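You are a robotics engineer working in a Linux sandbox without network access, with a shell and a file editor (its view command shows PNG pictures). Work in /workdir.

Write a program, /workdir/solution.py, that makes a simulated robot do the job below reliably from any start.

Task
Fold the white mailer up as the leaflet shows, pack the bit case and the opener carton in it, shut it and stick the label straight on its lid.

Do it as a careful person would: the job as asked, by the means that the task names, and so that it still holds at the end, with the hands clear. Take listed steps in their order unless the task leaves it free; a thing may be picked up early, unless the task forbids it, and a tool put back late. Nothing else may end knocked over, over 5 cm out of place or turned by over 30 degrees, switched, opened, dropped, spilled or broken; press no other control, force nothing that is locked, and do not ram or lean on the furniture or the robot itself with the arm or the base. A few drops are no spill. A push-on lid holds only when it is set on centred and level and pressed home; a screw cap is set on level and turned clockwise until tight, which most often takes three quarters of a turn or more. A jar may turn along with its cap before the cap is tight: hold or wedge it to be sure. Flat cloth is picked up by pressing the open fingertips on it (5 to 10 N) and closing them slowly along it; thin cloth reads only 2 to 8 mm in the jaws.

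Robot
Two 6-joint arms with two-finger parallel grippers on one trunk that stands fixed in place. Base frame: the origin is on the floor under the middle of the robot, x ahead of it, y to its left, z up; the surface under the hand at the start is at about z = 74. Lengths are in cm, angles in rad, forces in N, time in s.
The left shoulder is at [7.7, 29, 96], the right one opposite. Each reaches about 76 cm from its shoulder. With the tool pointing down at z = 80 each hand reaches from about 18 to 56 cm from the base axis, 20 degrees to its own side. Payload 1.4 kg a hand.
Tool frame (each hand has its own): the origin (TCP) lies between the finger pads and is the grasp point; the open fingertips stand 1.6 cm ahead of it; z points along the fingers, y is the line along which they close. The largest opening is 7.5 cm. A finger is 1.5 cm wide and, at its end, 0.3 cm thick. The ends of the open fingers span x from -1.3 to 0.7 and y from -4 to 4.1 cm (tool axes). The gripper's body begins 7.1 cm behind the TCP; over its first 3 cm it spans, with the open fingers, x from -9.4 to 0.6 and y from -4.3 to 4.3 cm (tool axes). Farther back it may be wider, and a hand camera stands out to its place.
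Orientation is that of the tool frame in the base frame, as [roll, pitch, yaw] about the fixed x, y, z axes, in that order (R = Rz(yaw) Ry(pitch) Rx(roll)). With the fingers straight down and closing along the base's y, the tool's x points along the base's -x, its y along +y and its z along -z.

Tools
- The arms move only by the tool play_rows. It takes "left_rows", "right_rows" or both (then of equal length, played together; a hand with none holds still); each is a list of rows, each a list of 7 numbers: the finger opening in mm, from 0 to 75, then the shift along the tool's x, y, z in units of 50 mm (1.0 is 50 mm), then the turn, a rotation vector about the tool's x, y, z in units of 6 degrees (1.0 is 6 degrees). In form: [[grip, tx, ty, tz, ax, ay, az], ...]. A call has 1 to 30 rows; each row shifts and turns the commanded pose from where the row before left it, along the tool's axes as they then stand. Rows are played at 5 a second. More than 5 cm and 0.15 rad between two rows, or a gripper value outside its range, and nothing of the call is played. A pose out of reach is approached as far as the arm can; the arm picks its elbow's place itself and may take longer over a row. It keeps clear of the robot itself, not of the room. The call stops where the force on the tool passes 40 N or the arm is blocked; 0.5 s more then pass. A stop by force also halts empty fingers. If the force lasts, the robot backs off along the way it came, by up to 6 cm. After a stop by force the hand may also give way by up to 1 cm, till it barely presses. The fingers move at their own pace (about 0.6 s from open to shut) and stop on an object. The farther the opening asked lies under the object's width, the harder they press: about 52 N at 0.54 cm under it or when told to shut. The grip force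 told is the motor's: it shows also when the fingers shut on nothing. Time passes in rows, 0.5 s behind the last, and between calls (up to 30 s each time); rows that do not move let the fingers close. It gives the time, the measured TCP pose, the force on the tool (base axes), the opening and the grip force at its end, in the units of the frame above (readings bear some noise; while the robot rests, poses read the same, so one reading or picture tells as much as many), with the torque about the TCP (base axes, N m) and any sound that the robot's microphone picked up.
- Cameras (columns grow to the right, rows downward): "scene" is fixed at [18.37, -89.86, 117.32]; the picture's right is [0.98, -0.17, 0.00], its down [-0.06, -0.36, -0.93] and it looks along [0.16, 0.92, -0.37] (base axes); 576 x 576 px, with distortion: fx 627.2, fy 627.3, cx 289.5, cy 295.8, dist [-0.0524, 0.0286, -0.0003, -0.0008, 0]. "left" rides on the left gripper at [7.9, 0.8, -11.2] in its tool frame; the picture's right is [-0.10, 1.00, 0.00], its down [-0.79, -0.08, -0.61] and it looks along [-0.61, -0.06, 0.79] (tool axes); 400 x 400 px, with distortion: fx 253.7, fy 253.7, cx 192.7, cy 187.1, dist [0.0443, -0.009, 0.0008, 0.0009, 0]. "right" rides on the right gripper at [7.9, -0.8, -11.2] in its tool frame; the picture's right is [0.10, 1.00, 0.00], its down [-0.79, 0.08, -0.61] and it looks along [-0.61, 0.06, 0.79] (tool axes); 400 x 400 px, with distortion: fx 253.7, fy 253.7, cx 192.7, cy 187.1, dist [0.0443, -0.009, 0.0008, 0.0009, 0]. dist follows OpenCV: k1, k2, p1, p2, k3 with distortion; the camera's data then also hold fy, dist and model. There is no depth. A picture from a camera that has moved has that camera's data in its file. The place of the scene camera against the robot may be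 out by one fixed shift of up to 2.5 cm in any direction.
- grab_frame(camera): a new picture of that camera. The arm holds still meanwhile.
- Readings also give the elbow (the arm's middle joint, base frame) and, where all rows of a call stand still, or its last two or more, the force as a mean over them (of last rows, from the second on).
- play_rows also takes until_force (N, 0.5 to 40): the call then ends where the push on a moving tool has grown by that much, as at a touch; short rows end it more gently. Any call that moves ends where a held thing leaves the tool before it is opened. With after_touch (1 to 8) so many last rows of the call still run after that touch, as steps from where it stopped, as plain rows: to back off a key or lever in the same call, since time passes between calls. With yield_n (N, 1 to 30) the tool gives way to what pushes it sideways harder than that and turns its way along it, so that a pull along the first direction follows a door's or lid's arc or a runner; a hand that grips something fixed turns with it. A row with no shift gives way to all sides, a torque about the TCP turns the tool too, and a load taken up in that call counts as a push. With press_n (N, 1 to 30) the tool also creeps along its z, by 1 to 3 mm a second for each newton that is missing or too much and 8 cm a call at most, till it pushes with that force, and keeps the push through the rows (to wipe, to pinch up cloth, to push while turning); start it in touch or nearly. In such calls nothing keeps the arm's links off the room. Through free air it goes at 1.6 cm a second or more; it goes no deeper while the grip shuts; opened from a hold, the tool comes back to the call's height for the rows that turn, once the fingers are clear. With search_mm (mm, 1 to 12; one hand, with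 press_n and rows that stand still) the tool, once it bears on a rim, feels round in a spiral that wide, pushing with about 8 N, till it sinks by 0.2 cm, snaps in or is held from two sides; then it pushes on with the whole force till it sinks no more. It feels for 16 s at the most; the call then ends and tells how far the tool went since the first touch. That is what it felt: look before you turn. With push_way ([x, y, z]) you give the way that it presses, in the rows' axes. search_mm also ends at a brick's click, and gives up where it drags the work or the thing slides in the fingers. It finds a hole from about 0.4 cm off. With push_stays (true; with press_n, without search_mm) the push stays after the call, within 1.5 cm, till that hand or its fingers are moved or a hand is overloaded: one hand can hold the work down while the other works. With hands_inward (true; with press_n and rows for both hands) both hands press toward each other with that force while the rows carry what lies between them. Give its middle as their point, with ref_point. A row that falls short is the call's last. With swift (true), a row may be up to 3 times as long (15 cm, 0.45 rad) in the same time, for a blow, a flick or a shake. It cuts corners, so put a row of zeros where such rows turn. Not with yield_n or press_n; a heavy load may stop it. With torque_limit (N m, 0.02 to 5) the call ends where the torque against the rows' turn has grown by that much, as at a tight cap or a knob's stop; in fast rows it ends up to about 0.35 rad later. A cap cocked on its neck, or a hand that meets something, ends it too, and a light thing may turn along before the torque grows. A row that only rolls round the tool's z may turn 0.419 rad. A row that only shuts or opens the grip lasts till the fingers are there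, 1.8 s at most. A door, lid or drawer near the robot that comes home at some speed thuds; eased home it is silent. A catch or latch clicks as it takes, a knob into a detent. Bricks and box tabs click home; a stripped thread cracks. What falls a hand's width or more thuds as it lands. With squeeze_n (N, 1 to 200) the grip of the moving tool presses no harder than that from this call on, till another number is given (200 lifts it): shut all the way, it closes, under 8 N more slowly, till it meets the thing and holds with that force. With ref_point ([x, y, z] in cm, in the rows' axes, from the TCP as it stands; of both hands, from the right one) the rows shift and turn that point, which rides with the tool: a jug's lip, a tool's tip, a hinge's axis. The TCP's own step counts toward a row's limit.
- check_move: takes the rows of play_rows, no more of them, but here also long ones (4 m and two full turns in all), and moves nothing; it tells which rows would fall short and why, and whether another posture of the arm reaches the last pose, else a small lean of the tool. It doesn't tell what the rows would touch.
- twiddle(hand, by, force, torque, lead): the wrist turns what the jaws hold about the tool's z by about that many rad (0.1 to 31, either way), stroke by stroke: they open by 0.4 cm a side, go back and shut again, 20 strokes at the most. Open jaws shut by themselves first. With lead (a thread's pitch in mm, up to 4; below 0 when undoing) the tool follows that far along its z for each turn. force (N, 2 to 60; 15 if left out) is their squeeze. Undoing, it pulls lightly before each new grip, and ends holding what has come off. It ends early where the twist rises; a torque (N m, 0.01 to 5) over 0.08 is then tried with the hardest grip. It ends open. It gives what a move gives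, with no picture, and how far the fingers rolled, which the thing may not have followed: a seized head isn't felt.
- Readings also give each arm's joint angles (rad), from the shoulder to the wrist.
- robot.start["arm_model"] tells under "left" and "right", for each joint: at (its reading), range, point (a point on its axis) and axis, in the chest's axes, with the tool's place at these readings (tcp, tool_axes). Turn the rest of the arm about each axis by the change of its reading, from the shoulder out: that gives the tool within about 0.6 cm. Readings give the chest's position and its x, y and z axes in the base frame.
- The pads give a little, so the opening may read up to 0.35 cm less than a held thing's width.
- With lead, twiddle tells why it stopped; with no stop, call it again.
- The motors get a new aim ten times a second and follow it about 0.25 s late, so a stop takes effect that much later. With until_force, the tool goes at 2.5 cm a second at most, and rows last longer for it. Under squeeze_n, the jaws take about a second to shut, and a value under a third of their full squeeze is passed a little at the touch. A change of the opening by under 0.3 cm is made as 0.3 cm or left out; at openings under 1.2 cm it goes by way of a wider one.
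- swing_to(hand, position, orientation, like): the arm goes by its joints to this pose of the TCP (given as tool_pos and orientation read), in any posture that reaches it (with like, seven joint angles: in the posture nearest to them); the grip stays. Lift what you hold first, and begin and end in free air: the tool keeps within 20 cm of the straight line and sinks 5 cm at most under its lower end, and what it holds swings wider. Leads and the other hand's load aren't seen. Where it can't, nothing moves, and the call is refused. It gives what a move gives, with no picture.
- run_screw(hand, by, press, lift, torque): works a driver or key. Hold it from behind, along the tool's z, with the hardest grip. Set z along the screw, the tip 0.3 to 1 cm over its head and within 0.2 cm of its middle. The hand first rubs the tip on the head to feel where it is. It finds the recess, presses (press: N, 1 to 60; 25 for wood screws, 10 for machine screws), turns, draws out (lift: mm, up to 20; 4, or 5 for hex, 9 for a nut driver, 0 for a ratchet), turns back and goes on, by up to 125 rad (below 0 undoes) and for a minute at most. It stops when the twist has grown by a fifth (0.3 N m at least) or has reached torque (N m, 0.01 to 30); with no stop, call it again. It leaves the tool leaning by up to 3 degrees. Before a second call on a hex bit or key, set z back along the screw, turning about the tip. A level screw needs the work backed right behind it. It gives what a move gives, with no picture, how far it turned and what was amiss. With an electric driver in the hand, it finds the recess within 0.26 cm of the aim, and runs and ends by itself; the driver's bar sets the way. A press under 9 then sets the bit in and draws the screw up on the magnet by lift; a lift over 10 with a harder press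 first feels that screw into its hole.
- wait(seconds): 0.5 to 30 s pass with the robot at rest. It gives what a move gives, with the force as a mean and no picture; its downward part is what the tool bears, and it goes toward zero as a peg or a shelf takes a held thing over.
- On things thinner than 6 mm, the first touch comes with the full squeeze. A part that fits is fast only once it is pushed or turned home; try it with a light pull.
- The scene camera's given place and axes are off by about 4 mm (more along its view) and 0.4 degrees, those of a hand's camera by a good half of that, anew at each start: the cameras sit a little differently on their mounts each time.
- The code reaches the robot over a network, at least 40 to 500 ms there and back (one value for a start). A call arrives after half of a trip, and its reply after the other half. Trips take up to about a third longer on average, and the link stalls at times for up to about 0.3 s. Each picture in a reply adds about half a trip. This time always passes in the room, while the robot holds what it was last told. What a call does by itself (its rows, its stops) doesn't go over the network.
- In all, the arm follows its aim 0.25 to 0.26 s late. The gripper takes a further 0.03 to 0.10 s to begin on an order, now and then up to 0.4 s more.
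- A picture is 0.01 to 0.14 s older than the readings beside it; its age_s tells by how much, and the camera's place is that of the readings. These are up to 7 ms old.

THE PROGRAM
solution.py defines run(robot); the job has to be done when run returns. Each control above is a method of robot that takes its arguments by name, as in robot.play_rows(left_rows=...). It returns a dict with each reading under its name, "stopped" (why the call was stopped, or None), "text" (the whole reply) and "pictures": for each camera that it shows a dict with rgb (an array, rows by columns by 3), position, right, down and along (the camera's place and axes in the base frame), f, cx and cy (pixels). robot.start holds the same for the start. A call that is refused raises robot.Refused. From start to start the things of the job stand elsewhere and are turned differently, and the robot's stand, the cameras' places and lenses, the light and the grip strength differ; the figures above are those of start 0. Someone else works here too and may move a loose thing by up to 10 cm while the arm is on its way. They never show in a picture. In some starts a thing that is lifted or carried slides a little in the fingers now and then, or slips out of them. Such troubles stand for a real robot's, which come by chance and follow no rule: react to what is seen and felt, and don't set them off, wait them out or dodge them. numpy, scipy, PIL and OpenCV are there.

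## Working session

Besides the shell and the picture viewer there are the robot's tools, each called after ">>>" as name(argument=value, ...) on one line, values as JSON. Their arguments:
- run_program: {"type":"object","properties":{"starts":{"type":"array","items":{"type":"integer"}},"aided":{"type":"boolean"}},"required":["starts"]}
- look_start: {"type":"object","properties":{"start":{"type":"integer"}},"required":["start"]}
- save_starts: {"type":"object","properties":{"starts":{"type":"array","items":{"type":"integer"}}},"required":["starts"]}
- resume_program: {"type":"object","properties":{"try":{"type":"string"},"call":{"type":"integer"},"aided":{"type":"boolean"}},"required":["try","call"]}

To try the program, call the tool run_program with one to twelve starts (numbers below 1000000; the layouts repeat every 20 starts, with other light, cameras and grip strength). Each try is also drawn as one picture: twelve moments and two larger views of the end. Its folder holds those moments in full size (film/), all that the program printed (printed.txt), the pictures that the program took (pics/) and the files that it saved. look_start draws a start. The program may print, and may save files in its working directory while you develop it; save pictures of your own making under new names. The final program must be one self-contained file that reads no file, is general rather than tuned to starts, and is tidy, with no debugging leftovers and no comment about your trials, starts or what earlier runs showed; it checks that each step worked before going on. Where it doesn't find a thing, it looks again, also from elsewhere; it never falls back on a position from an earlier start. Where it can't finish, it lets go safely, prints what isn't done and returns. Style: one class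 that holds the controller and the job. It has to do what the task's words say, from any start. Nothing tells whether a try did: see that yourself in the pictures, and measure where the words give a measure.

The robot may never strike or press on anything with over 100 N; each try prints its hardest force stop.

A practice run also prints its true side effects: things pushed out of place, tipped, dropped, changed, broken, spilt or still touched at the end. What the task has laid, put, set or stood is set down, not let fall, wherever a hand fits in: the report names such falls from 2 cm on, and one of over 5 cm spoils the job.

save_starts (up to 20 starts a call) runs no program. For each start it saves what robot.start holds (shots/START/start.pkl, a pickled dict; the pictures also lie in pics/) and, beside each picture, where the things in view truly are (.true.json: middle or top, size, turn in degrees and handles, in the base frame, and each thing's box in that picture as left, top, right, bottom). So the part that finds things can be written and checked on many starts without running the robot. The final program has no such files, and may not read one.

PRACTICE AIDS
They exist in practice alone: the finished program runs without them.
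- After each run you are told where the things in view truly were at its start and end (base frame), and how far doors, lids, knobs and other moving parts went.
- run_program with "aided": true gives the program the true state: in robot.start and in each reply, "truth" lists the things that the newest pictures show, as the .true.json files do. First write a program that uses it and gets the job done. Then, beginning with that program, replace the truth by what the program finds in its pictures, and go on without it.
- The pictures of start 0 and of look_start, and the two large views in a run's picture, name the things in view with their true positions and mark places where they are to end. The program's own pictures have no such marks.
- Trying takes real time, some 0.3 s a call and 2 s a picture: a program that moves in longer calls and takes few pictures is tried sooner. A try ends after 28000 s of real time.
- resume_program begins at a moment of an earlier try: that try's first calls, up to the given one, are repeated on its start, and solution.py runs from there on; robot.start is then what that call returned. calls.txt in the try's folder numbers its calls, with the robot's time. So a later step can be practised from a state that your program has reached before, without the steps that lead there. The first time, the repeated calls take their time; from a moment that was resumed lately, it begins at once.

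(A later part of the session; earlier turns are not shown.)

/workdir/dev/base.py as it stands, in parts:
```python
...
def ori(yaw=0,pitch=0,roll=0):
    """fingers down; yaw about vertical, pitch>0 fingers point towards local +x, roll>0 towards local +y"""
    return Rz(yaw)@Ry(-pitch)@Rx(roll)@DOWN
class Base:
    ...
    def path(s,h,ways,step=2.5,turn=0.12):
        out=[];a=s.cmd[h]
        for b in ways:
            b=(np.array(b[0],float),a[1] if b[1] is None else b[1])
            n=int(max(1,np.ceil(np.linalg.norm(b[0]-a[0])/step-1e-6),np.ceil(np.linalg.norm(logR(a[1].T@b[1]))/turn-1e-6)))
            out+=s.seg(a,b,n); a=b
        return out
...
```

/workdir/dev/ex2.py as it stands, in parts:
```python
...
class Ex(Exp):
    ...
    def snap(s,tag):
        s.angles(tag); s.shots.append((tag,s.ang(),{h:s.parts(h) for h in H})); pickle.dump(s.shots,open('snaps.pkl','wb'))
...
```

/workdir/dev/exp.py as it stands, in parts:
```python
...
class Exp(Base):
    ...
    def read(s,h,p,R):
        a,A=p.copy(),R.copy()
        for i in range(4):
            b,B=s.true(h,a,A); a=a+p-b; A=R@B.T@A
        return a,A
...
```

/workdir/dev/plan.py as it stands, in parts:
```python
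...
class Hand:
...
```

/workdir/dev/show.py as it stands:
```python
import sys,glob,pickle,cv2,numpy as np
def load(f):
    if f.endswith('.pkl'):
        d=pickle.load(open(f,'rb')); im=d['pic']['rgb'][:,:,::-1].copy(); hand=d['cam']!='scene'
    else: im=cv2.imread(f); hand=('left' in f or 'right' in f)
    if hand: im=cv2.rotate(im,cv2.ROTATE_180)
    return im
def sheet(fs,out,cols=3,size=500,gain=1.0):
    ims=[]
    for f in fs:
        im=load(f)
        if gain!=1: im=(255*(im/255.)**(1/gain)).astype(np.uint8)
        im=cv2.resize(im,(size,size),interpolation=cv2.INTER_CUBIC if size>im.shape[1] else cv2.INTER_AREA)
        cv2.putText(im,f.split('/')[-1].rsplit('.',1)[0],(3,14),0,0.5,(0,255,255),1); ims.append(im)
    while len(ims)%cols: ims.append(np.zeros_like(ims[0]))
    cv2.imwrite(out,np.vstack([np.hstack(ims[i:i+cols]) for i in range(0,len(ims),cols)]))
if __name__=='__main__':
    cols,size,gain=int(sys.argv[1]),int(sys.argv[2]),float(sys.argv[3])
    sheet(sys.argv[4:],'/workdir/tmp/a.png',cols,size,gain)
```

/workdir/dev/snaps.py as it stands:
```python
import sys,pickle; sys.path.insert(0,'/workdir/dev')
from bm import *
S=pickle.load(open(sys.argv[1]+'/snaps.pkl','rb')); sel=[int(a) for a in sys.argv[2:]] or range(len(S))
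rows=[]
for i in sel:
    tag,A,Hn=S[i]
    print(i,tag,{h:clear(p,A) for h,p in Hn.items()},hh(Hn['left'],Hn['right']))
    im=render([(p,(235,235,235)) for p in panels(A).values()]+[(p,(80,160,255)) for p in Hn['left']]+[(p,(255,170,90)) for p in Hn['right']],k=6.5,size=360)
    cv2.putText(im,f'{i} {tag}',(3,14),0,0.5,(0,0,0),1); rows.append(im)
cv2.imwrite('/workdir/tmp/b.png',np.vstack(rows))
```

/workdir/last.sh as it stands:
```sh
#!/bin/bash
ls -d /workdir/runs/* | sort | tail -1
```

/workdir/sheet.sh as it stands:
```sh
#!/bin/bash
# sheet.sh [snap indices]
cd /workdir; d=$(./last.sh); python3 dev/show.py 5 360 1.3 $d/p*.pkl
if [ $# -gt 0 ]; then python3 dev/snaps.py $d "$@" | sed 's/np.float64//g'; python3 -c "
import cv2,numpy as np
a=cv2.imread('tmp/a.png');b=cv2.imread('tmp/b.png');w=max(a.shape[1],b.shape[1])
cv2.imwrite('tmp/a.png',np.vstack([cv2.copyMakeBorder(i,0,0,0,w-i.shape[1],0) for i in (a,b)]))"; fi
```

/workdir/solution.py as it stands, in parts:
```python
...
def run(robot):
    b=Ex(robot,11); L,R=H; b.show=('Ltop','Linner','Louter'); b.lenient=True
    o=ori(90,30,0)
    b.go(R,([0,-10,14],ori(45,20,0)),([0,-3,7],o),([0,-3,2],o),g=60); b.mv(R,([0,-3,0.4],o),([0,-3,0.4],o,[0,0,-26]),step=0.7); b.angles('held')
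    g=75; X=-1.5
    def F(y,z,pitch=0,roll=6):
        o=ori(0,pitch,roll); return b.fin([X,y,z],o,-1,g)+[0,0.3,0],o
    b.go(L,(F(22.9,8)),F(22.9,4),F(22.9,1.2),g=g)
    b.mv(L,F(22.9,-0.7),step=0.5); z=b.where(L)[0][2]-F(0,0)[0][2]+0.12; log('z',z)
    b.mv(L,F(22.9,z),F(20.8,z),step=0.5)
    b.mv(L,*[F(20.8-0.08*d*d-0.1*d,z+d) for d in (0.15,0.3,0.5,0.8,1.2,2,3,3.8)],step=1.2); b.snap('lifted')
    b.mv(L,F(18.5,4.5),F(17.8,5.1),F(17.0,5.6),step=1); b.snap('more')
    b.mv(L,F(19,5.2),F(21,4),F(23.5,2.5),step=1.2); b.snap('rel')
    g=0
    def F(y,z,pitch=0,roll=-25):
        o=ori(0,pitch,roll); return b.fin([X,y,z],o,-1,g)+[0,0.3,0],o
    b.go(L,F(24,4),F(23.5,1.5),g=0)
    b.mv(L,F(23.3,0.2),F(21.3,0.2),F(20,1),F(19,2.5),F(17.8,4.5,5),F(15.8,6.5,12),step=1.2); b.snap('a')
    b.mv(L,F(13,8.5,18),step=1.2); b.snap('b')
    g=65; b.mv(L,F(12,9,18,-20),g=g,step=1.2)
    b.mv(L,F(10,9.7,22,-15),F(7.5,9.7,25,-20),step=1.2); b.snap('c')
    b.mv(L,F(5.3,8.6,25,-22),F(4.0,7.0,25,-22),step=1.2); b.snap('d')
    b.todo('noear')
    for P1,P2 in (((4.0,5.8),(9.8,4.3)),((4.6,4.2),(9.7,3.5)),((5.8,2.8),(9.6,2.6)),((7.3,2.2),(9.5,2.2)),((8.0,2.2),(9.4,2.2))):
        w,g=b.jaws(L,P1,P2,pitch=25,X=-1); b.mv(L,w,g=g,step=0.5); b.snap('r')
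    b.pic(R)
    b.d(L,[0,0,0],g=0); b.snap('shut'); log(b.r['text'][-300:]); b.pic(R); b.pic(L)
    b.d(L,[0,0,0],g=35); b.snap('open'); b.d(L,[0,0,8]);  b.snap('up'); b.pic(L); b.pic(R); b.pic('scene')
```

>>> run_program(starts=[11], aided=true)

```text
start 11: the program ran to its end; ended at 45 s after 28 calls; force stops 0; side effects: swap box is still touched; picture: runs/039_start11/film.png
truly, at the start (base frame, cm): white mailer middle [37.8, 2.7, 74.1], turned -87.0 degrees; bit case middle [37.4, 34.9, 74.9], turned -164.0 degrees; white mailer inside top [38.2, 2.7, 74.3], turned -87.0 degrees; opener carton middle [54.1, 35.6, 74.9], turned -175.0 degrees; label middle [50.2, -30.5, 81.5], turned -74.0 degrees; white mailer left inner wall middle [36.9, 22.1, 74.1], turned to 0.0 degrees (shut 90.0, open 0.0); white mailer left wall top middle [37.0, 18.6, 74.1], turned to 0.0 degrees (shut 90.0, open 0.0); white mailer left outer wall middle [37.2, 15.1, 74.1], turned to -0.0 degrees (shut 90.0, open 0.0); white mailer left front ear middle [28.8, 13.6, 74.1], turned to -0.0 degrees (shut 90.0, open 0.0); white mailer left back ear middle [45.6, 14.4, 74.1], turned to 0.0 degrees (shut 90.0, open 0.0); white mailer left lid wing middle [54.2, 14.0, 74.1], turned to 0.0 degrees (shut 90.0, open 0.0); white mailer front wall middle [29.3, 2.3, 74.1], turned to 0.0 degrees (shut 90.0, open 0.0); white mailer back wall middle [46.3, 3.1, 74.1], turned to -0.0 degrees (shut 90.0, open 0.0); label feeder middle [54.3, -29.3, 77.7], turned -74.0 degrees; white mailer right inner wall middle [38.7, -16.7, 74.1], turned to 0.0 degrees (shut 90.0, open 0.0); white mailer lid middle [54.7, 3.5, 74.1], turned to -0.0 degrees (shut 90.0, open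 0.0)
truly, at the end (base frame, cm): white mailer middle [37.8, 2.7, 74.1], turned -87.0 degrees; bit case middle [37.1, 33.9, 74.9], turned -163.0 degrees; white mailer inside top [38.2, 2.7, 74.3], turned -87.0 degrees; opener carton middle [54.1, 35.6, 74.9], turned -175.0 degrees; label middle [50.2, -30.5, 81.5], turned -74.0 degrees; white mailer right outer wall middle [38.4, -9.8, 74.1], turned to 0.0 degrees (shut 90.0, open 0.0); white mailer front wall middle [29.3, 2.3, 74.1], turned to 0.0 degrees (shut 90.0, open 0.0); white mailer back wall middle [46.3, 3.1, 74.1], turned to 0.0 degrees (shut 90.0, open 0.0); white mailer right front ear middle [29.9, -9.1, 74.1], turned to 0.0 degrees (shut 90.0, open 0.0); white mailer right back ear middle [46.7, -8.3, 74.1], turned to 0.0 degrees (shut 90.0, open 0.0); white mailer right wall top middle [38.5, -13.3, 74.2], turned to -0.0 degrees (shut 90.0, open 0.0); white mailer left outer wall middle [37.2, 15.2, 74.2], turned to 0.1 degrees (shut 90.0, open 0.0); white mailer left front ear middle [28.8, 13.6, 74.2], turned to -0.0 degrees (shut 90.0, open 0.0); white mailer left wall top middle [37.0, 18.6, 74.2], turned to -0.0 degrees (shut 90.0, open 0.0); white mailer right inner wall middle [38.7, -16.7, 74.2], turned to -0.0 degrees (shut 90.0, open 0.0); white mailer left back ear middle [45.6, 14.4, 74.2], turned to 0.0 degrees (shut 90.0, open 0.0)
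truly, parts that move: white mailer left inner wall turns from 90 (shut) to 0 (open) degrees: 0 at the start, -0.1 to 0 on the way, -0.1 at the end; white mailer left wall top turns from 90 (shut) to 0 (open) degrees: 0 at the start, 0 to 0 on the way, -0 at the end; white mailer left outer wall turns from 90 (shut) to 0 (open) degrees: -0 at the start, -0 to 0.1 on the way, 0.1 at the end; white mailer left front ear turns from 90 (shut) to 0 (open) degrees: -0 at the start, -0 to -0 on the way, -0 at the end; white mailer left back ear turns from 90 (shut) to 0 (open) degrees: 0 at the start, 0 to 0 on the way, 0 at the end; white mailer left lid wing turns from 90 (shut) to 0 (open) degrees: 0 at the start, 0 to 0 on the way, 0 at the end; white mailer front wall turns from 90 (shut) to 0 (open) degrees: 0 at the start, 0 to 0 on the way, 0 at the end; white mailer back wall turns from 90 (shut) to 0 (open) degrees: -0 at the start, -0 to -0 on the way, 0 at the end
```

```bash
cd /workdir; cut -c1-190 $(./last.sh)/log.txt; ./sheet.sh
```

```text
[6.1] right tip [ 0.27 -3.29  2.13] err [ 0.27 -0.29  0.13] [-0. -0. -1.] F [-1. -0.  2.] 6.0
[8.7] right tip [-0.53 -3.54 -0.31] err [-0.53 -0.54 -0.71] [-1.  1.  0.] F [-2. -3. 27.] 5.98
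    held Louter=0 Ltop=0? Linner=0? | box [0.  0.  0.1] 0 0
[11.6] left tip [-1.38 26.7   1.87] err [ 0.12 -0.23  0.28] [-0. -0. -0.] F [-0. -0.  2.] 7.5
[13.1] left tip [-1.97 27.05  0.77] err [-0.47  0.12  1.08] [1. 1. 0.] F [ 3. -8. 30.] 7.45
z 0.5029927301121648
[15.5] left tip [-1.81 26.02  1.08] err [-0.31  1.19  0.19] [ 3.  1. -1.] F [-1.  3.  5.] 7.5
[17.9] left tip [-1.47 23.63  4.36] err [ 0.03  0.34 -0.34] [ 0.  0. -0.] F [-0.  1. -2.] 7.5
    lifted Louter=0 Ltop=-0 Linner=-0 | box [0.  0.  0.1] 0 0
[19.2] left tip [-1.51 21.36  5.61] err [-0.01  0.33 -0.38] [ 0.  0. -0.] F [-1. -0. -2.] 7.5
    more Louter=0 Ltop=-0 Linner=-0 | box [0.  0.  0.1] 0 0
[21.3] left tip [-1.58 27.6   2.74] err [-0.08  0.07 -0.16] [0. 0. 0.] F [-0. -0.  1.] 7.5
    rel Louter=0 Ltop=-0 Linner=-0 | box [0.  0.  0.1] 0 0
[23.6] left tip [-1.64 24.06  1.36] err [-0.14  0.26 -0.14] [ 1. -0. -0.] F [1. 1. 2.] 0.0
[26.9] left tip [-1.49 16.13  6.5 ] err [0.01 0.03 0.  ] [-1.  1. -0.] F [ 3.  1. -1.] 0.0
    a Louter=0 Ltop=-0 Linner=-0 | box [0.  0.  0.1] 0 0
[28.3] left tip [-1.46 13.26  8.35] err [ 0.04 -0.04 -0.15] [-0.  0. -0.] F [ 3.  0. -1.] 0.0
    b Louter=0 Ltop=-0 Linner=-0 | box [0.  0.  0.1] 0 0
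[29.4] left tip [-1.04 15.18  7.9 ] err [ 0.12 -0.17 -0.04] [-1. -0. -0.] F [-1.  0. -1.] 6.46
[31.1] left tip [-0.99 11.08  8.68] err [ 0.04  0.22 -0.01] [ 0.  0. -0.] F [1. 0. 1.] 6.46
    c Louter=0 Ltop=-0 Linner=-0 | box [0.  0.  0.1] 0 0
[32.9] left tip [-1.08  7.42  5.92] err [-0.09  0.11  0.02] [-0.  0. -0.] F [-2.  2.  1.] 6.46
    d Louter=0 Ltop=-0 Linner=-0 | box [0.  0.  0.1] 0 0
== noear 039_start11 call 14
[34.0] left tip [-0.81  6.89  5.15] err [ 0.19 -0.01  0.1 ] [-1. -0. -0.] F [-4.  1.  0.] 5.98
    r Louter=0 Ltop=-0 Linner=-0 | box [0.  0.  0.1] 0 0
[35.4] left tip [-0.85  7.    4.04] err [ 0.15 -0.15  0.19] [-1.  0. -0.] F [-3.  3.  1.] 5.17
    r Louter=0 Ltop=-0 Linner=-0 | box [0.  0.  0.1] 0 0
[36.7] left tip [-0.99  7.58  2.72] err [ 0.01 -0.12  0.02] [-1.  0.  0.] F [-4.  2.  2.] 3.77
    r Louter=0 Ltop=-0 Linner=-0 | box [0.  0.  0.1] 0 0
[37.8] left tip [-1.06  8.22  2.21] err [-0.06 -0.18  0.01] [-1.  0.  0.] F [1. 0. 0.] 2.16
    r Louter=0 Ltop=-0 Linner=-0 | box [0.  0.  0.1] 0 0
[39.3] left tip [-1.14  8.53  2.08] err [-0.14 -0.17 -0.12] [-1.  0.  0.] F [ 1. -2. -1.] 1.38
    r Louter=0 Ltop=-0 Linner=-0 | box [0.  0.  0.1] 0 0
[40.7] left tip [-1.06  8.53  2.14] err [-0.06 -0.17 -0.06] [-0.  0.  0.] F [-1.  1. -1.] 0.0
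    shut Louter=0 Ltop=-0 Linner=-0 | box [0.  0.  0.1] 0 0
98
right_finger_force: 0.0
right_joint angles: [0.66, 0.693, 0.0, 1.862, 0.264, 1.159, -0.86]
right_elbow: [20.89, -18.4, 116.3]
left joints allow a turn about the tool's z of: [2.793, -1.396]
chest position: [-0.04, -0.02, 96.0]
chest axes: [[1.0, 0.0, 0.0004], [0.0, 1.0, 0.0], [-0.0004, 0.0, 1.0]]
[42.7] left tip [-1.03  8.58  2.13] err [-0.03 -0.12 -0.07] [-0.  0.  0.] F [ 0. -0. -1.] 3.5
    open Louter=0 Ltop=-0 Linner=-0 | box [0.  0.  0.1] 0 0
[44.3] left tip [-1.1   8.71 10.02] err [-0.1   0.01 -0.18] [-1.  0.  1.] F [ 1. -1. -2.] 3.5
    up Louter=0 Ltop=-0 Linner=-0? | box [0.  0.  0.1] 0 0
```

View /workdir/tmp/a.png

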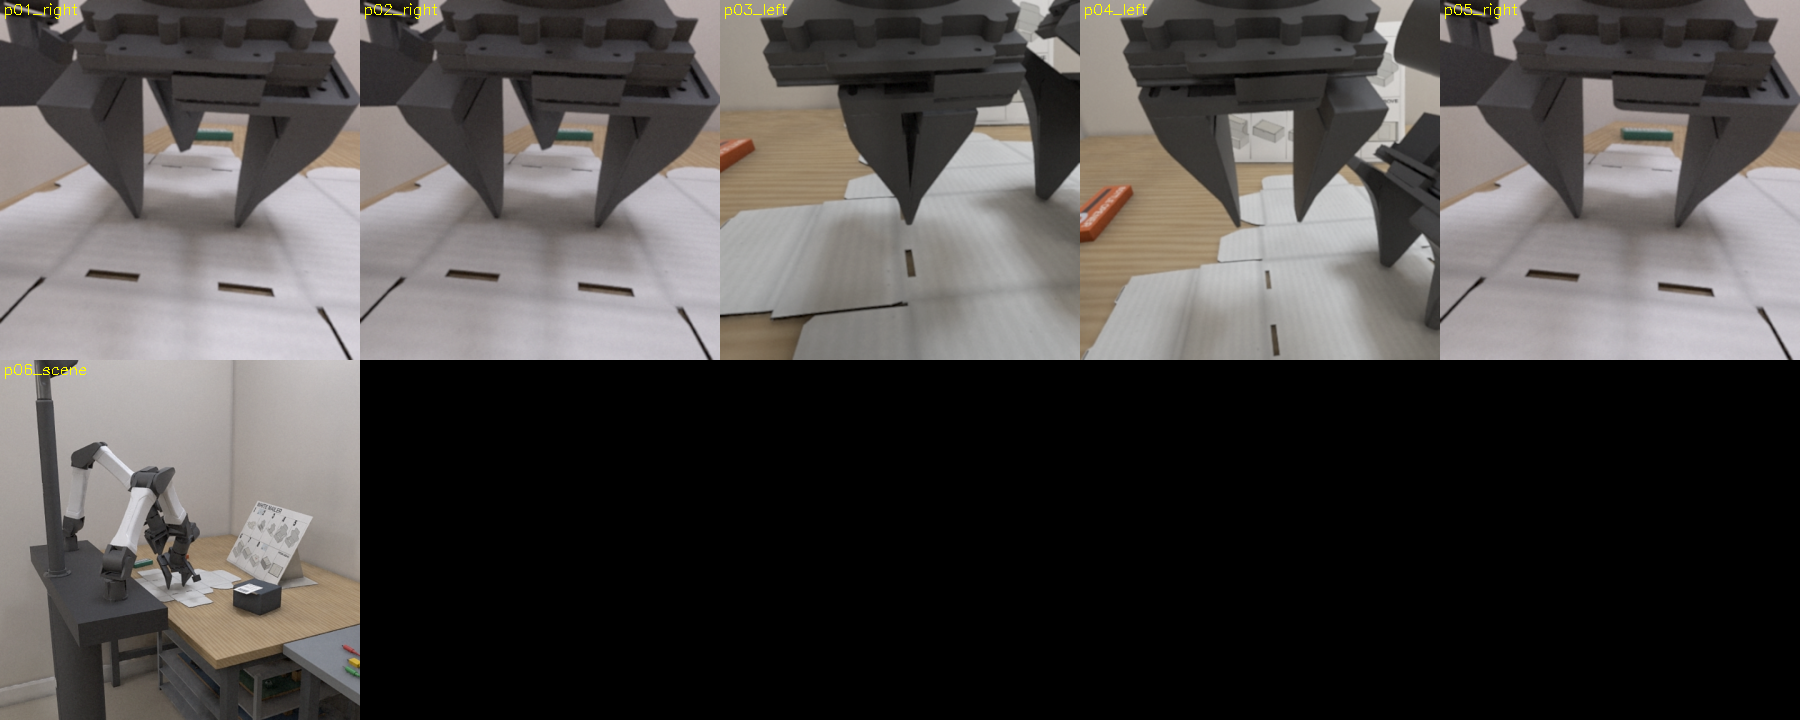

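```bash
cd /workdir; sed -i 's/g=75; X=-1.5/g=20; X=-1.5/' solution.py; python3 - <<'E'
import re
s=open('/workdir/solution.py').read()
s=s.replace("b.pic(R)\n    b.d(L,[0,0,0],g=0); b.snap('shut'); log(b.r['text'][-300:]); b.pic(R); b.pic(L)","b.pic(R)\n    b.d(L,[0,0,0],g=0); b.snap('shut'); log([l for l in b.r['text'].split('\\n') if not l.startswith(('left','right','chest'))]); b.pic(R); b.pic(L)")
open('/workdir/solution.py','w').write(s)
E
```

```text
(no output)
```

>>> run_program(starts=[11], aided=true)

```text
start 11: the program ran to its end; ended at 45 s after 28 calls; force stops 0; side effects: swap box is still touched; swap box left inner is still touched; picture: runs/040_start11/film.png
truly, at the start (base frame, cm): white mailer middle [37.8, 2.7, 74.1], turned -87.0 degrees; bit case middle [37.4, 34.9, 74.9], turned -164.0 degrees; white mailer inside top [38.2, 2.7, 74.3], turned -87.0 degrees; opener carton middle [54.1, 35.6, 74.9], turned -175.0 degrees; label middle [50.2, -30.5, 81.5], turned -74.0 degrees; white mailer left inner wall middle [36.9, 22.1, 74.1], turned to 0.0 degrees (shut 90.0, open 0.0); white mailer left wall top middle [37.0, 18.6, 74.1], turned to 0.0 degrees (shut 90.0, open 0.0); white mailer left outer wall middle [37.2, 15.1, 74.1], turned to -0.0 degrees (shut 90.0, open 0.0); white mailer left front ear middle [28.8, 13.6, 74.1], turned to -0.0 degrees (shut 90.0, open 0.0); white mailer left back ear middle [45.6, 14.4, 74.1], turned to 0.0 degrees (shut 90.0, open 0.0); white mailer left lid wing middle [54.2, 14.0, 74.1], turned to 0.0 degrees (shut 90.0, open 0.0); white mailer front wall middle [29.3, 2.3, 74.1], turned to 0.0 degrees (shut 90.0, open 0.0); white mailer back wall middle [46.3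, 3.1, 74.1], turned to -0.0 degrees (shut 90.0, open 0.0); label feeder middle [54.3, -29.3, 77.7], turned -74.0 degrees; white mailer right inner wall middle [38.7, -16.7, 74.1], turned to 0.0 degrees (shut 90.0, open 0.0); white mailer lid middle [54.7, 3.5, 74.1], turned to -0.0 degrees (shut 90.0, open 0.0)
truly, at the end (base frame, cm): white mailer middle [37.8, 2.7, 74.1], turned -87.0 degrees; bit case middle [37.4, 34.9, 74.9], turned -164.0 degrees; white mailer inside top [38.2, 2.7, 74.3], turned -87.0 degrees; opener carton middle [54.1, 35.6, 74.9], turned -175.0 degrees; label middle [50.2, -30.5, 81.5], turned -74.0 degrees; white mailer left inner wall middle [37.5, 9.4, 83.8], turned to -2.3 degrees (shut 90.0, open 0.0); white mailer left wall top middle [37.4, 10.7, 80.7], turned to 14.4 degrees (shut 90.0, open 0.0); white mailer right outer wall middle [38.4, -9.8, 74.2], turned to 0.0 degrees (shut 90.0, open 0.0); white mailer left outer wall middle [37.4, 11.4, 77.3], turned to 100.7 degrees (shut 90.0, open 0.0); white mailer front wall middle [29.3, 2.3, 74.2], turned to 0.0 degrees (shut 90.0, open 0.0); white mailer back wall middle [46.3, 3.1, 74.1], turned to -0.0 degrees (shut 90.0, open 0.0); white mailer right front ear middle [29.9, -9.1, 74.2], turned to 0.0 degrees (shut 90.0, open 0.0); white mailer right back ear middle [46.7, -8.3, 74.2], turned to 0.0 degrees (shut 90.0, open 0.0); white mailer right wall top middle [38.5, -13.3, 74.2], turned to -0.0 degrees (shut 90.0, open 0.0); white mailer left front ear middle [28.9, 13.7, 74.2], turned to 0.0 degrees (shut 90.0, open 0.0); white mailer right inner wall middle [38.7, -16.7, 74.2], turned to -0.0 degrees (shut 90.0, open 0.0)
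truly, parts that move: white mailer left inner wall turns from 90 (shut) to 0 (open) degrees: 0 at the start, -27.9 to 39.9 on the way, -2.3 at the end; white mailer left wall top turns from 90 (shut) to 0 (open) degrees: 0 at the start, 0 to 36.3 on the way, 14.4 at the end; white mailer left outer wall turns from 90 (shut) to 0 (open) degrees: -0 at the start, -0 to 144.4 on the way, 100.7 at the end; white mailer left front ear turns from 90 (shut) to 0 (open) degrees: -0 at the start, -0 to -0 on the way, 0 at the end; white mailer left back ear turns from 90 (shut) to 0 (open) degrees: 0 at the start, 0 to 0 on the way, 0 at the end; white mailer left lid wing turns from 90 (shut) to 0 (open) degrees: 0 at the start, 0 to 0 on the way, 0 at the end; white mailer front wall turns from 90 (shut) to 0 (open) degrees: 0 at the start, 0 to 0 on the way, 0 at the end; white mailer back wall turns from 90 (shut) to 0 (open) degrees: -0 at the start, -0 to -0 on the way, -0 at the end
```

```bash
cd /workdir; cut -c1-190 $(./last.sh)/log.txt
```

```text
[6.1] right tip [ 0.28 -3.32  2.11] err [ 0.28 -0.32  0.11] [-1. -0. -1.] F [-1. -0.  2.] 6.0
[8.6] right tip [-0.52 -3.54 -0.29] err [-0.52 -0.54 -0.69] [-1.  1. -0.] F [-1. -2. 27.] 6.0
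    held Louter=0 Ltop=0? Linner=0? | box [0.  0.  0.1] 0 0
[11.3] left tip [-1.36 24.01  1.47] err [ 0.14 -0.18  0.16] [-0. -0. -0.] F [-0.  0.  2.] 1.98
[12.9] left tip [-1.57 24.22 -0.17] err [-0.07  0.02  0.43] [-0.  0.  0.] F [-2.  0. 13.] 1.98
z -0.14975625275821147
[15.0] left tip [-1.53 23.6   0.01] err [-0.03  1.51  0.05] [ 3. -0. -1.] F [-2.  6.  2.] 1.93
[17.4] left tip [-1.53 22.41  3.79] err [-0.03  1.85  0.04] [ 5.  0. -2.] F [-1.  7.  0.] 1.91
    lifted Louter=1 Ltop=16 Linner=16 | box [0.  0.  0.1] 0 0
[18.9] left tip [-1.57 20.21  5.85] err [-0.07  1.91  0.14] [ 5.  0. -2.] F [2. 4. 3.] 1.93
    more Louter=-0 Ltop=21 Linner=40 | box [0.  0.  0.1] 0 0
[21.0] left tip [-1.56 24.89  2.55] err [-0.06  0.1  -0.05] [1. 0. 0.] F [-0. -0.  1.] 1.98
    rel Louter=0 Ltop=5 Linner=15 | box [0.  0.  0.1] 0 0
[23.2] left tip [-1.72 23.99  1.35] err [-0.22  0.19 -0.15] [1. 0. 0.] F [-3. -1.  2.] 0.0
[26.6] left tip [-1.17 16.55  6.38] err [ 0.33  0.45 -0.12] [ 1. -0. -0.] F [ 5.  1. -1.] 0.0
    a Louter=19 Ltop=21 Linner=38 | box [0.  0.  0.1] 0 0
[27.9] left tip [-1.32 13.57  8.3 ] err [ 0.18  0.27 -0.2 ] [ 1. -0. -0.] F [ 4.  2. -0.] 0.0
    b Louter=42 Ltop=20 Linner=37 | box [0.  0.  0.1] 0 0
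[29.1] left tip [-1.05 15.33  7.97] err [ 0.11 -0.03  0.02] [-0.  0. -0.] F [-3.  1.  1.] 6.46
[30.8] left tip [-0.95 11.3   8.68] err [ 0.08  0.45 -0.02] [ 1.  0. -0.] F [1. 1. 2.] 6.46
    c Louter=84 Ltop=13 Linner=26 | box [0.  0.  0.1] 0 0
[32.6] left tip [-0.78  7.11  6.2 ] err [ 0.21 -0.2   0.31] [-1. -0. -0.] F [-2.  2.  2.] 6.46
    d Louter=115 Ltop=13 Linner=26 | box [0.  0.  0.1] 0 0
== noear 040_start11 call 14
[33.7] left tip [-0.77  6.53  5.29] err [ 0.23 -0.37  0.24] [-1. -0. -0.] F [-3.  2.  3.] 5.98
    r Louter=126 Ltop=13 Linner=25 | box [0.  0.  0.1] 0 0
[35.0] left tip [-0.71  6.17  4.67] err [ 0.29 -0.98  0.82] [-3. -0. -1.] F [-6.  6. 17.] 5.15
    r Louter=134 Ltop=14 Linner=16 | box [0.  0.  0.1] 0 0
[36.4] left tip [-0.51  5.18  3.86] err [ 0.49 -2.52  1.16] [-6. -0. -1.] F [-6.  3. 22.] 3.8
    r Louter=143 Ltop=28 Linner=-17 | box [0.  0.  0.1] 0 0
[37.5] left tip [-0.18  5.17  3.46] err [ 0.82 -3.23  1.26] [-8. -1. -1.] F [-4. -1. 20.] 2.23
    r Louter=144 Ltop=36 Linner=-28 | box [0.  0.  0.1] 0 0
[39.0] left tip [0.06 5.1  3.54] err [ 1.06 -3.6   1.34] [-9. -2. -1.] F [-5. -6. 17.] 1.5
    r Louter=144 Ltop=30 Linner=-21 | box [0.  0.  0.1] 0 0
[40.4] left tip [0.19 4.78 3.77] err [ 1.19 -3.92  1.57] [-10.  -2.  -1.] F [-7. -3. 23.] 0.0
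    shut Louter=142 Ltop=22 Linner=-8 | box [0.  0.  0.1] 0 0
['clock: 40.4']
[42.2] left tip [0.28 6.24 3.43] err [ 1.28 -2.46  1.23] [-6. -3. -0.] F [-4.  1. 21.] 3.52
    open Louter=144 Ltop=24 Linner=-15 | box [0.  0.  0.1] 0 0
[43.7] left tip [-1.1  8.7 10.1] err [-0.1  0.  -0.1] [-0.  0.  0.] F [ 1. -2. -2.] 3.5
    up Louter=101 Ltop=14 Linner=-2 | box [0.  0.  0.1] 0 0
```

```bash
cd /workdir; cat runs/026_start11/solution.py; cut -c1-170 runs/026_start11/log.txt | head -30; echo; cat runs/028_start11/solution.py | sed -n '/front/,$p'
```

```text
import sys; sys.path.insert(0,'/workdir/dev')
from ex2 import *
rad=np.radians
def run(robot):
    b=Ex(robot,11,'lid'); L,R=H
    if b.todo('lid'):
        o=ori(22,0,-68); F=lambda p,o=o:b.fin(p,o,1,75)
        b.mv(L,([17,15,8],None),(F([15.5,16,5]),o),(F([15.5,15,1.5]),o),g=75,free=True)
        b.d(R,[-2,0,4]); b.press(R,-1,0,ori(90,15,-15),via=[([-1,0,6],ori(90,15,-15))])
        b.mv(L,(F([15.5,15,0.3]),o),(F([17,10.3,0.3]),o),step=0.7); b.snap('under')
        def at(a,r=11.5):
            o=Ry(-0.3*a)@ori(22,0,-68); a=rad(a)
            return F([5.4+r*np.cos(a),9.8,r*np.sin(a)+0.3],o),o
        b.mv(L,*[at(x) for x in np.linspace(8,88,12)],step=2); b.snap('top')
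        for i in range(3): b.upd(b.robot.wait(seconds=1.5)); b.angles('wait')
        b.mv(L,*[at(x) for x in np.linspace(88,25,6)],step=2); b.angles('   rel')
        b.d(L,[-3,8,1],free=True); b.snap('out')
        b.d(R,[0,0,5]); b.reframe()
    if b.todo('tip'):
        s=b.ang()['back']; o=ori(0,15,0)
        arc=lambda a,r=11:[5.4+r*np.cos(rad(a))-0.6*np.sin(rad(a)),0,r*np.sin(rad(a))+0.6]
        b.mv(L,[0,24,16],ori(0,0,-20),free=True)
        b.mv(R,([0,0,11],None),(arc(s+20),o),free=True); b.snap('pre')
        b.mv(R,*[(arc(a),o) for a in np.linspace(s+20,5,8)],step=1.5); b.snap('tipped'); b.pic('scene')
        b.mv(R,([16,0,12],None),([8,-22,18],ori(0,0,15)),free=True); b.pic(R); b.pic(L); b.snap('free')
    b.todo('front')
[23.4] left tip [16.15 13.74  4.83] err [ 0.13  0.04 -0.15] [ 0. -0.  0.] F [-4. -1.  2.] 7.5
[24.5] right tip [13.62  2.06  3.02] err [ 0.12  0.06 -0.25] [-0. -0.  0.] F [ 8.  3. -1.] 0.0
[27.9] right tip [-1.08  0.17  1.99] err [-0.08  0.17 -0.01] [ 0. -0. -0.] F [-0. -0.  2.] 0.0
[30.2] right tip [-1.53 -0.55 -0.53] err [-0.53 -0.55 -0.86] [-0.  1.  0.] F [-4. -1. 27.] 0.0
[33.0] left tip [17.35  8.95  3.82] err [-0.17 -0.04  0.05] [ 0. -0. -0.] F [-3.  1.  2.] 7.5
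    under Lwing=18 | box [0.11 0.19 0.1 ] 0 0
[36.1] left tip [ 5.14  8.78 14.57] err [ 0.41  0.28 -0.57] [ 1. -0.  2.] F [ 4.  1. -3.] 7.5
    top back=80 lid=6 Lwing=33 | box [0.11 0.19 0.1 ] 0 0
    wait back=80 lid=6 Lwing=33 | box [0.11 0.19 0.1 ] 0 0
    wait back=80 lid=6 Lwing=33 | box [0.11 0.19 0.1 ] 0 0
    wait back=80 lid=6 Lwing=33 | box [0.11 0.19 0.1 ] 0 0
[45.7] left tip [15.94  8.52  8.64] err [ 0.05  0.03 -0.04] [ 0. -0.  0.] F [-1.  0.  2.] 7.5
       rel back=40 Lwing=16 | box [0.11 0.19 0.1 ] 0 0
[47.3] left tip [12.83 16.32  9.54] err [-0.06 -0.18 -0.13] [0. 0. 1.] F [ 4.  0. -3.] 7.5
    out back=40 Lwing=16 | box [0.11 0.19 0.1 ] 0 0
[49.0] right tip [-0.96 -0.19  4.79] err [ 0.04 -0.19 -0.54] [-0.  0. -0.] F [-0.  1. -3.] 0.0
== tip 026_start11 call 21
[51.6] left tip [-0.13 24.08 16.08] err [-0.13  0.08  0.08] [-0.  0.  0.] F [ 1.  0. -2.] 7.5
!!! reach right -0.004403066888128387 [39.04 66.41 27.83 71.76 99.26 37.23]
[55.8] right tip [10.32 -0.16  9.85] err [-0.08 -0.16 -0.26] [-0.  0.  0.] F [ 7.  5. -0.] 0.0
    pre back=40 Lwing=16 | box [0.  0.  0.1] 0 0
!!! reach right -1.4437185609237813 [35.69 83.47 13.76 68.28 98.58 33.92]
[57.2] right cmd [62.34 10.4  79.06] err [-14.11  -6.54   7.3 ] rot [ 0.4 -0.4  0.1] F [-3.1, -2.7, 0.5] open 0.0 ["right hand out of reach, approached as far as the arm 
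[57.2] right tip [11.06  0.17 10.1 ] err [0. 0. 0.] [0. 0. 0.] F [-3. -3.  0.] 0.0
    tipped back=40 Lwing=16 | box [0.  0.  0.1] 0 0
!!! reach right -2.29026108850845 [35.74 72.77 13.76 78.5  98.6  33.86]

    b=Ex(robot,11,'front'); L,R=H
    if b.todo('front'):
        t=rad(39); u=np.array([-np.cos(t),0,np.sin(t)]); E=np.array([5.4,3.5,0.13])+17*u
        o=ori(-90,0,40); 
        b.mv(L,([-9,16,19],ori(-45,0,15)),(E+3*u+[0,0,1],o),g=60,free=True)
        b.mv(L,E-3.0*u+[0,0,-0.3],step=1); b.snap('around')
        b.d(L,[0,0,0],g=0); b.snap('pinched'); b.pic('scene')
        def at(th,X=-5.4-3,z=0.13,F=0):
            a=rad(th); return (np.array([X,0.8,z])+3.2*np.array([-np.cos(a),0,np.sin(a)]),ori(-90,0,90-th),[0,0,-F])
        b.mv(L,at(55,z=8),at(55,z=0.13,F=4),step=1); b.snap('down')
        b.mv(L,*[at(x,F=6) for x in np.linspace(60,90,5)],step=1); b.snap('90')
        b.mv(L,*[at(x,F=6) for x in np.linspace(95,130,6)],step=1); b.snap('130'); b.pic('scene')
        b.mv(L,*[at(x,F=6) for x in np.linspace(125,90,6)],step=1); b.snap('90')
        b.mv(L,at(90),g=40); b.d(L,[0,0,6],free=True); b.snap('rel'); b.pic('scene'); b.reframe()
    b.todo('back')
```

```bash
cd /workdir; cat > tmp/q.py <<'E'
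import sys; sys.path.insert(0,'/workdir/dev')
from plan import *
rad=np.radians
def reach(h,tip,o,box):
    Q=Rz(box[2]); R_=Q@o; p=np.array([box[0],box[1],74.])+Q@np.array(tip,float)-R_@[0,0,1.6]
    return aik(h,p,R_)
for yaw,p,r,Y in [(-90,0,14.5,4),(-90,20,14.5,5.5),(-90,35,14,6),(-90,50,13,6),(-90,65,11,6.3),(90,-20,14.5,5.5),(90,-35,14,6)]:
    print(yaw,p)
    for box in [(x,y,a) for a in (0,) for x in (27,32,37) for y in (-12,-4,4)]:
        out=[]
        for a in (60,70,80,90,110,125,140):
            q,m=reach(L,[5.4+r*np.cos(rad(a)),Y,r*np.sin(rad(a))],Ry(90-a)@ori(yaw,p,0),box); out.append(f'{np.degrees(m):4.0f}')
        print('  ',box,''.join(out),np.degrees(q).round())
E
python3 tmp/q.py
```

```text
-90 0
   (27, -12, 0)  -67 -47 -29  -2  28  39  38 [ 88.  44.  90.  44. 140.  -3.]
   (27, -4, 0)  -42 -22   2  18  39  49  38 [ 88.  30. 115.  33. 140.  -3.]
   (27, 4, 0)  -29  -4  13  25  46  44  38 [ 87.  16. 136.  24. 140.  -4.]
   (32, -12, 0)  -88 -65 -44 -25  26  42  39 [ 82.  43.  92.  35. 139. -13.]
   (32, -4, 0)  -62 -40 -19  11  39  54  39 [ 80.  29. 117.  22. 139. -16.]
   (32, 4, 0)  -41 -23   4  21  47  46  37 [ 77.  15. 138.  11. 138. -20.]
   (37, -12, 0) -110 -85 -61 -39  23  44  40 [ 75.  43.  92.  28. 138. -23.]
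   (37, -4, 0)  -84 -59 -35  -3  38  57  41 [ 72.  30. 117.  13. 137. -27.]
   (37, 4, 0)  -64 -39 -17  15  46  51  37 [ 67.  17. 138.   0. 135. -34.]
-90 20
   (27, -12, 0)  -35 -15  22  37  60  57  43 [ 88.  25. 125.  -1. 135. -24.]
   (27, -4, 0)  -19  10  27  41  51  38  30 [ 88.  12. 145.  -8. 135. -25.]
   (27, 4, 0)   -6  13  28  41  37  21  12 [ 87.  -4. 163. -11. 134. -26.]
   (32, -12, 0)  -56 -33   3  30  59  59  47 [ 80.  26. 126.  -9. 131. -34.]
   (32, -4, 0)  -38 -15  19  36  57  40  29 [ 77.  13. 146. -18. 129. -37.]
   (32, 4, 0)  -24   2  21  37  44  25  11 [ 72.  -1. 164. -25. 125. -42.]
   (37, -12, 0)  -79 -53 -29  16  56  64  51 [ 72.  27. 124. -13. 126. -41.]
   (37, -4, 0)  -60 -35   5  29  62  45  31 [ 67.  16. 144. -24. 122. -45.]
   (37, 4, 0)  -47 -21  12  32  52  31  14 [ 59.   4. 161. -32. 116. -52.]
-90 35
   (27, -12, 0)    4  30  45  59  51  38  31 [ 85.  20. 144. -33. 125. -38.]
   (27, -4, 0)   10  29  44  58  36  21  12 [ 84.   8. 163. -41. 124. -39.]
   (27, 4, 0)    7  24  38  52  25   8  -5 [ 80.  -9. 180. -43. 121. -42.]
   (32, -12, 0)  -32   9  36  53  58  42  32 [ 76.  21. 143. -38. 118. -45.]
   (32, -4, 0)  -19  17  36  52  43  26  14 [ 71.  11. 161. -47. 114. -48.]
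   (32, 4, 0)  -10  14  32  48  33  13  -3 [ 61.  -1. 178. -54. 106. -54.]
   (37, -12, 0)  -54 -29  16  45  66  48  36 [ 67.  24. 139. -39. 111. -51.]
   (37, -4, 0)  -41 -16  27  46  52  32  18 [ 60.  15. 157. -48. 105. -55.]
   (37, 4, 0)  -33  -1  24  42  43  21   3 [ 47.   5. 172. -55.  94. -62.]
-90 50
   (27, -12, 0)   33  39  46  54  37  25  19 [ 79.  25. 156. -65. 110. -48.]
   (27, -4, 0)   32  36  41  47  24   9   1 [ 74.  22. 174. -81. 105. -50.]
   (27, 4, 0)   19  35  38  41  16  -2 -68 [  61.   79.  191. -156.   94.  -56.]
   (32, -12, 0)   18  38  44  51  44  30  22 [ 68.  27. 153. -65. 100. -53.]
   (32, -4, 0)   19  36  40  46  32  16   5 [ 60.  23. 170. -78.  92. -56.]
   (32, 4, 0)    7  27  38  40  26   6 -10 [ 42.  29. 184. -98.  76. -64.]
   (37, -12, 0)  -27  18  42  49  54  37  26 [ 59.  29. 148. -62.  92. -57.]
   (37, -4, 0)  -20  26  39  44  42  24  12 [ 49.  24. 163. -72.  82. -61.]
   (37, 4, 0)  -18  15  35  40  37  16   1 [ 31.  21. 174. -79.  66. -69.]
-90 65
   (27, -12, 0)   25  30  36  43  26  17  -9 [ 67.  42. 161. -97.  87. -54.]
   (27, -4, 0)   20  24  28  34  14   3 -36 [  55.   56.  175. -124.   76.  -57.]
   (27, 4, 0)   20  21  23  25  10  -6 -77 [  29.   93.  183. -165.   51.  -66.]
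   (32, -12, 0)   23  28  33  39  35  23  -2 [ 56.  41. 155. -90.  77. -57.]
   (32, -4, 0)   20  23  27  31  25  12 -18 [  43.   46.  169. -106.   64.  -61.]
   (32, 4, 0)   20  21  23  25  22   6 -28 [  20.   53.  177. -116.   42.  -71.]
   (37, -12, 0)   22  26  31  36  45  30   6 [ 48.  41. 148. -82.  68. -59.]
   (37, -4, 0)   20  22  26  29  36  23  -4 [ 34.  41. 160. -92.  56. -64.]
   (37, 4, 0)    9  22  23  24  28  18  -2 [ 15.  39. 167. -90.  38. -74.]
90 -20
   (27, -12, 0)   -5 -10 -14 -19 -26 -29 -31 [ 83.  17. 147. -20. 132. 149.]
   (27, -4, 0)    3   0  -4  -8 -17 -23 -28 [ 80.   4. 166. -28. 130. 146.]
   (27, 4, 0)    3  12   9   6  -2 -10 -20 [ 72. -18. 184. -28. 125. 138.]
   (32, -12, 0)  -28  -6 -10 -14 -19 -21 -21 [ 72.  19. 147. -27. 126. 139.]
   (32, -4, 0)  -22   3  -0  -4 -10 -13 -15 [ 65.   8. 165. -38. 121. 133.]
   (32, 4, 0)  -11  10  12   9   4  -1  -6 [ 51.  -3. 181. -48. 110. 122.]
   (37, -12, 0)  -50 -26  -6  -9 -14 -15 -13 [ 63.  22. 143. -31. 119. 131.]
   (37, -4, 0)  -37  -9   3   0  -5  -7  -6 [ 54.  13. 160. -42. 112. 124.]
   (37, 4, 0)  -29  -3  13  11   8   5   1 [ 37.   5. 174. -51.  99. 113.]
90 -35
   (27, -12, 0)   -8 -12 -15 -17 -20 -20 -16 [ 74.  24. 160. -58. 117. 134.]
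   (27, -4, 0)    5   1  -2  -5 -10 -12 -11 [ 66.  24. 178. -78. 110. 129.]
   (27, 4, 0)   14  17  15  13   8  -3-150 [  44.  166.  194. -238.   91.  116.]
   (32, -12, 0)   -4  -8 -10 -12 -14 -13  -9 [ 63.  26. 157. -59. 107. 127.]
   (32, -4, 0)    8   5   2  -0  -4  -5  -2 [ 51.  24. 172. -74.  98. 120.]
   (32, 4, 0)    3  18  17  15  12   7  -9 [ 28.  33. 184. -94.  78. 108.]
   (37, -12, 0)  -27  -4  -7  -8 -10  -8  -4 [ 54.  28. 151. -56.  99. 122.]
   (37, -4, 0)  -18   7   5   3   0   1   3 [ 41.  25. 164. -67.  89. 115.]
   (37, 4, 0)  -22  10  18  17  15  14   1 [ 20.  23. 174. -73.  71. 104.]
```

```bash
cd /workdir; cat > tmp/q.py <<'E'
import sys; sys.path.insert(0,'/workdir/dev')
from plan import *
rad=np.radians
def world(h,tip,o,g):
    return Hand(h,np.array(tip)-[0,0,74],o,g,(0,0,0))
res=[]
for pL,pR,x,y,z,phi,yaw,mis in itertools.product((30,45),(20,35,50),(30,33,36,39,42),(-8,-2,4),(0,4,8),(0,10,20,30,40),(-20,0,20),(15,)):
    Q=Rz(yaw)@Ry(phi); t=np.array([x,y,74+z])+Rz(yaw)@[5.4,0,0]-Q@[5.4,0,0]
    a=80; r=14 if pL<40 else 13.3
    oL=Q@Ry(90-a)@ori(-90,pL,0); tL=t+Q@[5.4+r*np.cos(rad(a)),6,r*np.sin(rad(a))]
    mL=np.degrees(aik(L,tL-oL@[0,0,1.6],oL)[1])
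    if mL<8: continue
    oR=Q@Ry(mis-90)@ori(90,pR,0); tR=t+Q@[-8.4,-4.5,0]
    mR=np.degrees(aik(R,tR-oR@[0,0,1.6],oR)[1])
    if mR<8: continue
    w=world(R,tR,oR,50).world()
    res.append((min(mL/8,mR/8,w[0]),round(mL),round(mR),w[1],round(w[0],1),dict(pL=pL,pR=pR,x=x,y=y,z=z,phi=phi,yaw=yaw)))
res.sort(key=lambda t:-t[0])
for r in res[:14]: print(r[1:])
print()
for r in [r for r in res if r[-1]['yaw']==0 and r[-1]['z']==0][:8]: print(r[1:])
E
python3 tmp/q.py
```

```text
(22, 22, 'plate', np.float64(6.5), {'pL': 45, 'pR': 20, 'x': 30, 'y': -8, 'z': 8, 'phi': 40, 'yaw': 20})
(22, 20, 'plate', np.float64(6.8), {'pL': 45, 'pR': 35, 'x': 30, 'y': -8, 'z': 8, 'phi': 40, 'yaw': 20})
(19, 18, 'plate', np.float64(5.9), {'pL': 45, 'pR': 20, 'x': 33, 'y': -8, 'z': 4, 'phi': 40, 'yaw': 20})
(23, 18, 'table', np.float64(4.2), {'pL': 45, 'pR': 50, 'x': 42, 'y': -2, 'z': 0, 'phi': 20, 'yaw': 20})
(19, 17, 'plate', np.float64(6.3), {'pL': 45, 'pR': 35, 'x': 33, 'y': -8, 'z': 4, 'phi': 40, 'yaw': 20})
(16, 18, 'plate', np.float64(4.0), {'pL': 45, 'pR': 20, 'x': 39, 'y': 4, 'z': 4, 'phi': 20, 'yaw': 20})
(16, 16, 'plate', np.float64(5.3), {'pL': 45, 'pR': 20, 'x': 33, 'y': -2, 'z': 8, 'phi': 30, 'yaw': 20})
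(20, 16, 'plate', np.float64(3.8), {'pL': 45, 'pR': 20, 'x': 42, 'y': 4, 'z': 8, 'phi': 10, 'yaw': 20})
(21, 16, 'plate', np.float64(2.3), {'pL': 45, 'pR': 20, 'x': 30, 'y': -2, 'z': 0, 'phi': 40, 'yaw': 20})
(16, 17, 'plate', np.float64(6.6), {'pL': 45, 'pR': 50, 'x': 42, 'y': -2, 'z': 4, 'phi': 20, 'yaw': 20})
(15, 22, 'plate', np.float64(2.7), {'pL': 45, 'pR': 20, 'x': 42, 'y': 4, 'z': 0, 'phi': 20, 'yaw': 20})
(15, 17, 'plate', np.float64(3.2), {'pL': 45, 'pR': 35, 'x': 42, 'y': 4, 'z': 0, 'phi': 20, 'yaw': 20})
(15, 15, 'plate', np.float64(3.8), {'pL': 45, 'pR': 50, 'x': 42, 'y': 4, 'z': 0, 'phi': 20, 'yaw': 20})
(15, 21, 'plate', np.float64(4.5), {'pL': 45, 'pR': 20, 'x': 30, 'y': -2, 'z': 4, 'phi': 40, 'yaw': 20})

(8, 15, 'plate', np.float64(-4.3), {'pL': 45, 'pR': 35, 'x': 30, 'y': 4, 'z': 0, 'phi': 20, 'yaw': 0})
(15, 15, 'plate', np.float64(-4.4), {'pL': 45, 'pR': 20, 'x': 30, 'y': -2, 'z': 0, 'phi': 20, 'yaw': 0})
(8, 30, 'plate', np.float64(-4.4), {'pL': 45, 'pR': 20, 'x': 30, 'y': 4, 'z': 0, 'phi': 20, 'yaw': 0})
(13, 26, 'plate', np.float64(-4.4), {'pL': 45, 'pR': 20, 'x': 36, 'y': 4, 'z': 0, 'phi': 10, 'yaw': 0})
(9, 16, 'plate', np.float64(-5.3), {'pL': 30, 'pR': 20, 'x': 33, 'y': -2, 'z': 0, 'phi': 10, 'yaw': 0})
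(8, 30, 'plate', np.float64(-5.3), {'pL': 30, 'pR': 20, 'x': 33, 'y': 4, 'z': 0, 'phi': 10, 'yaw': 0})
(27, 16, 'plate', np.float64(-5.3), {'pL': 45, 'pR': 20, 'x': 33, 'y': -2, 'z': 0, 'phi': 10, 'yaw': 0})
(21, 30, 'plate', np.float64(-5.3), {'pL': 45, 'pR': 20, 'x': 33, 'y': 4, 'z': 0, 'phi': 10, 'yaw': 0})
```

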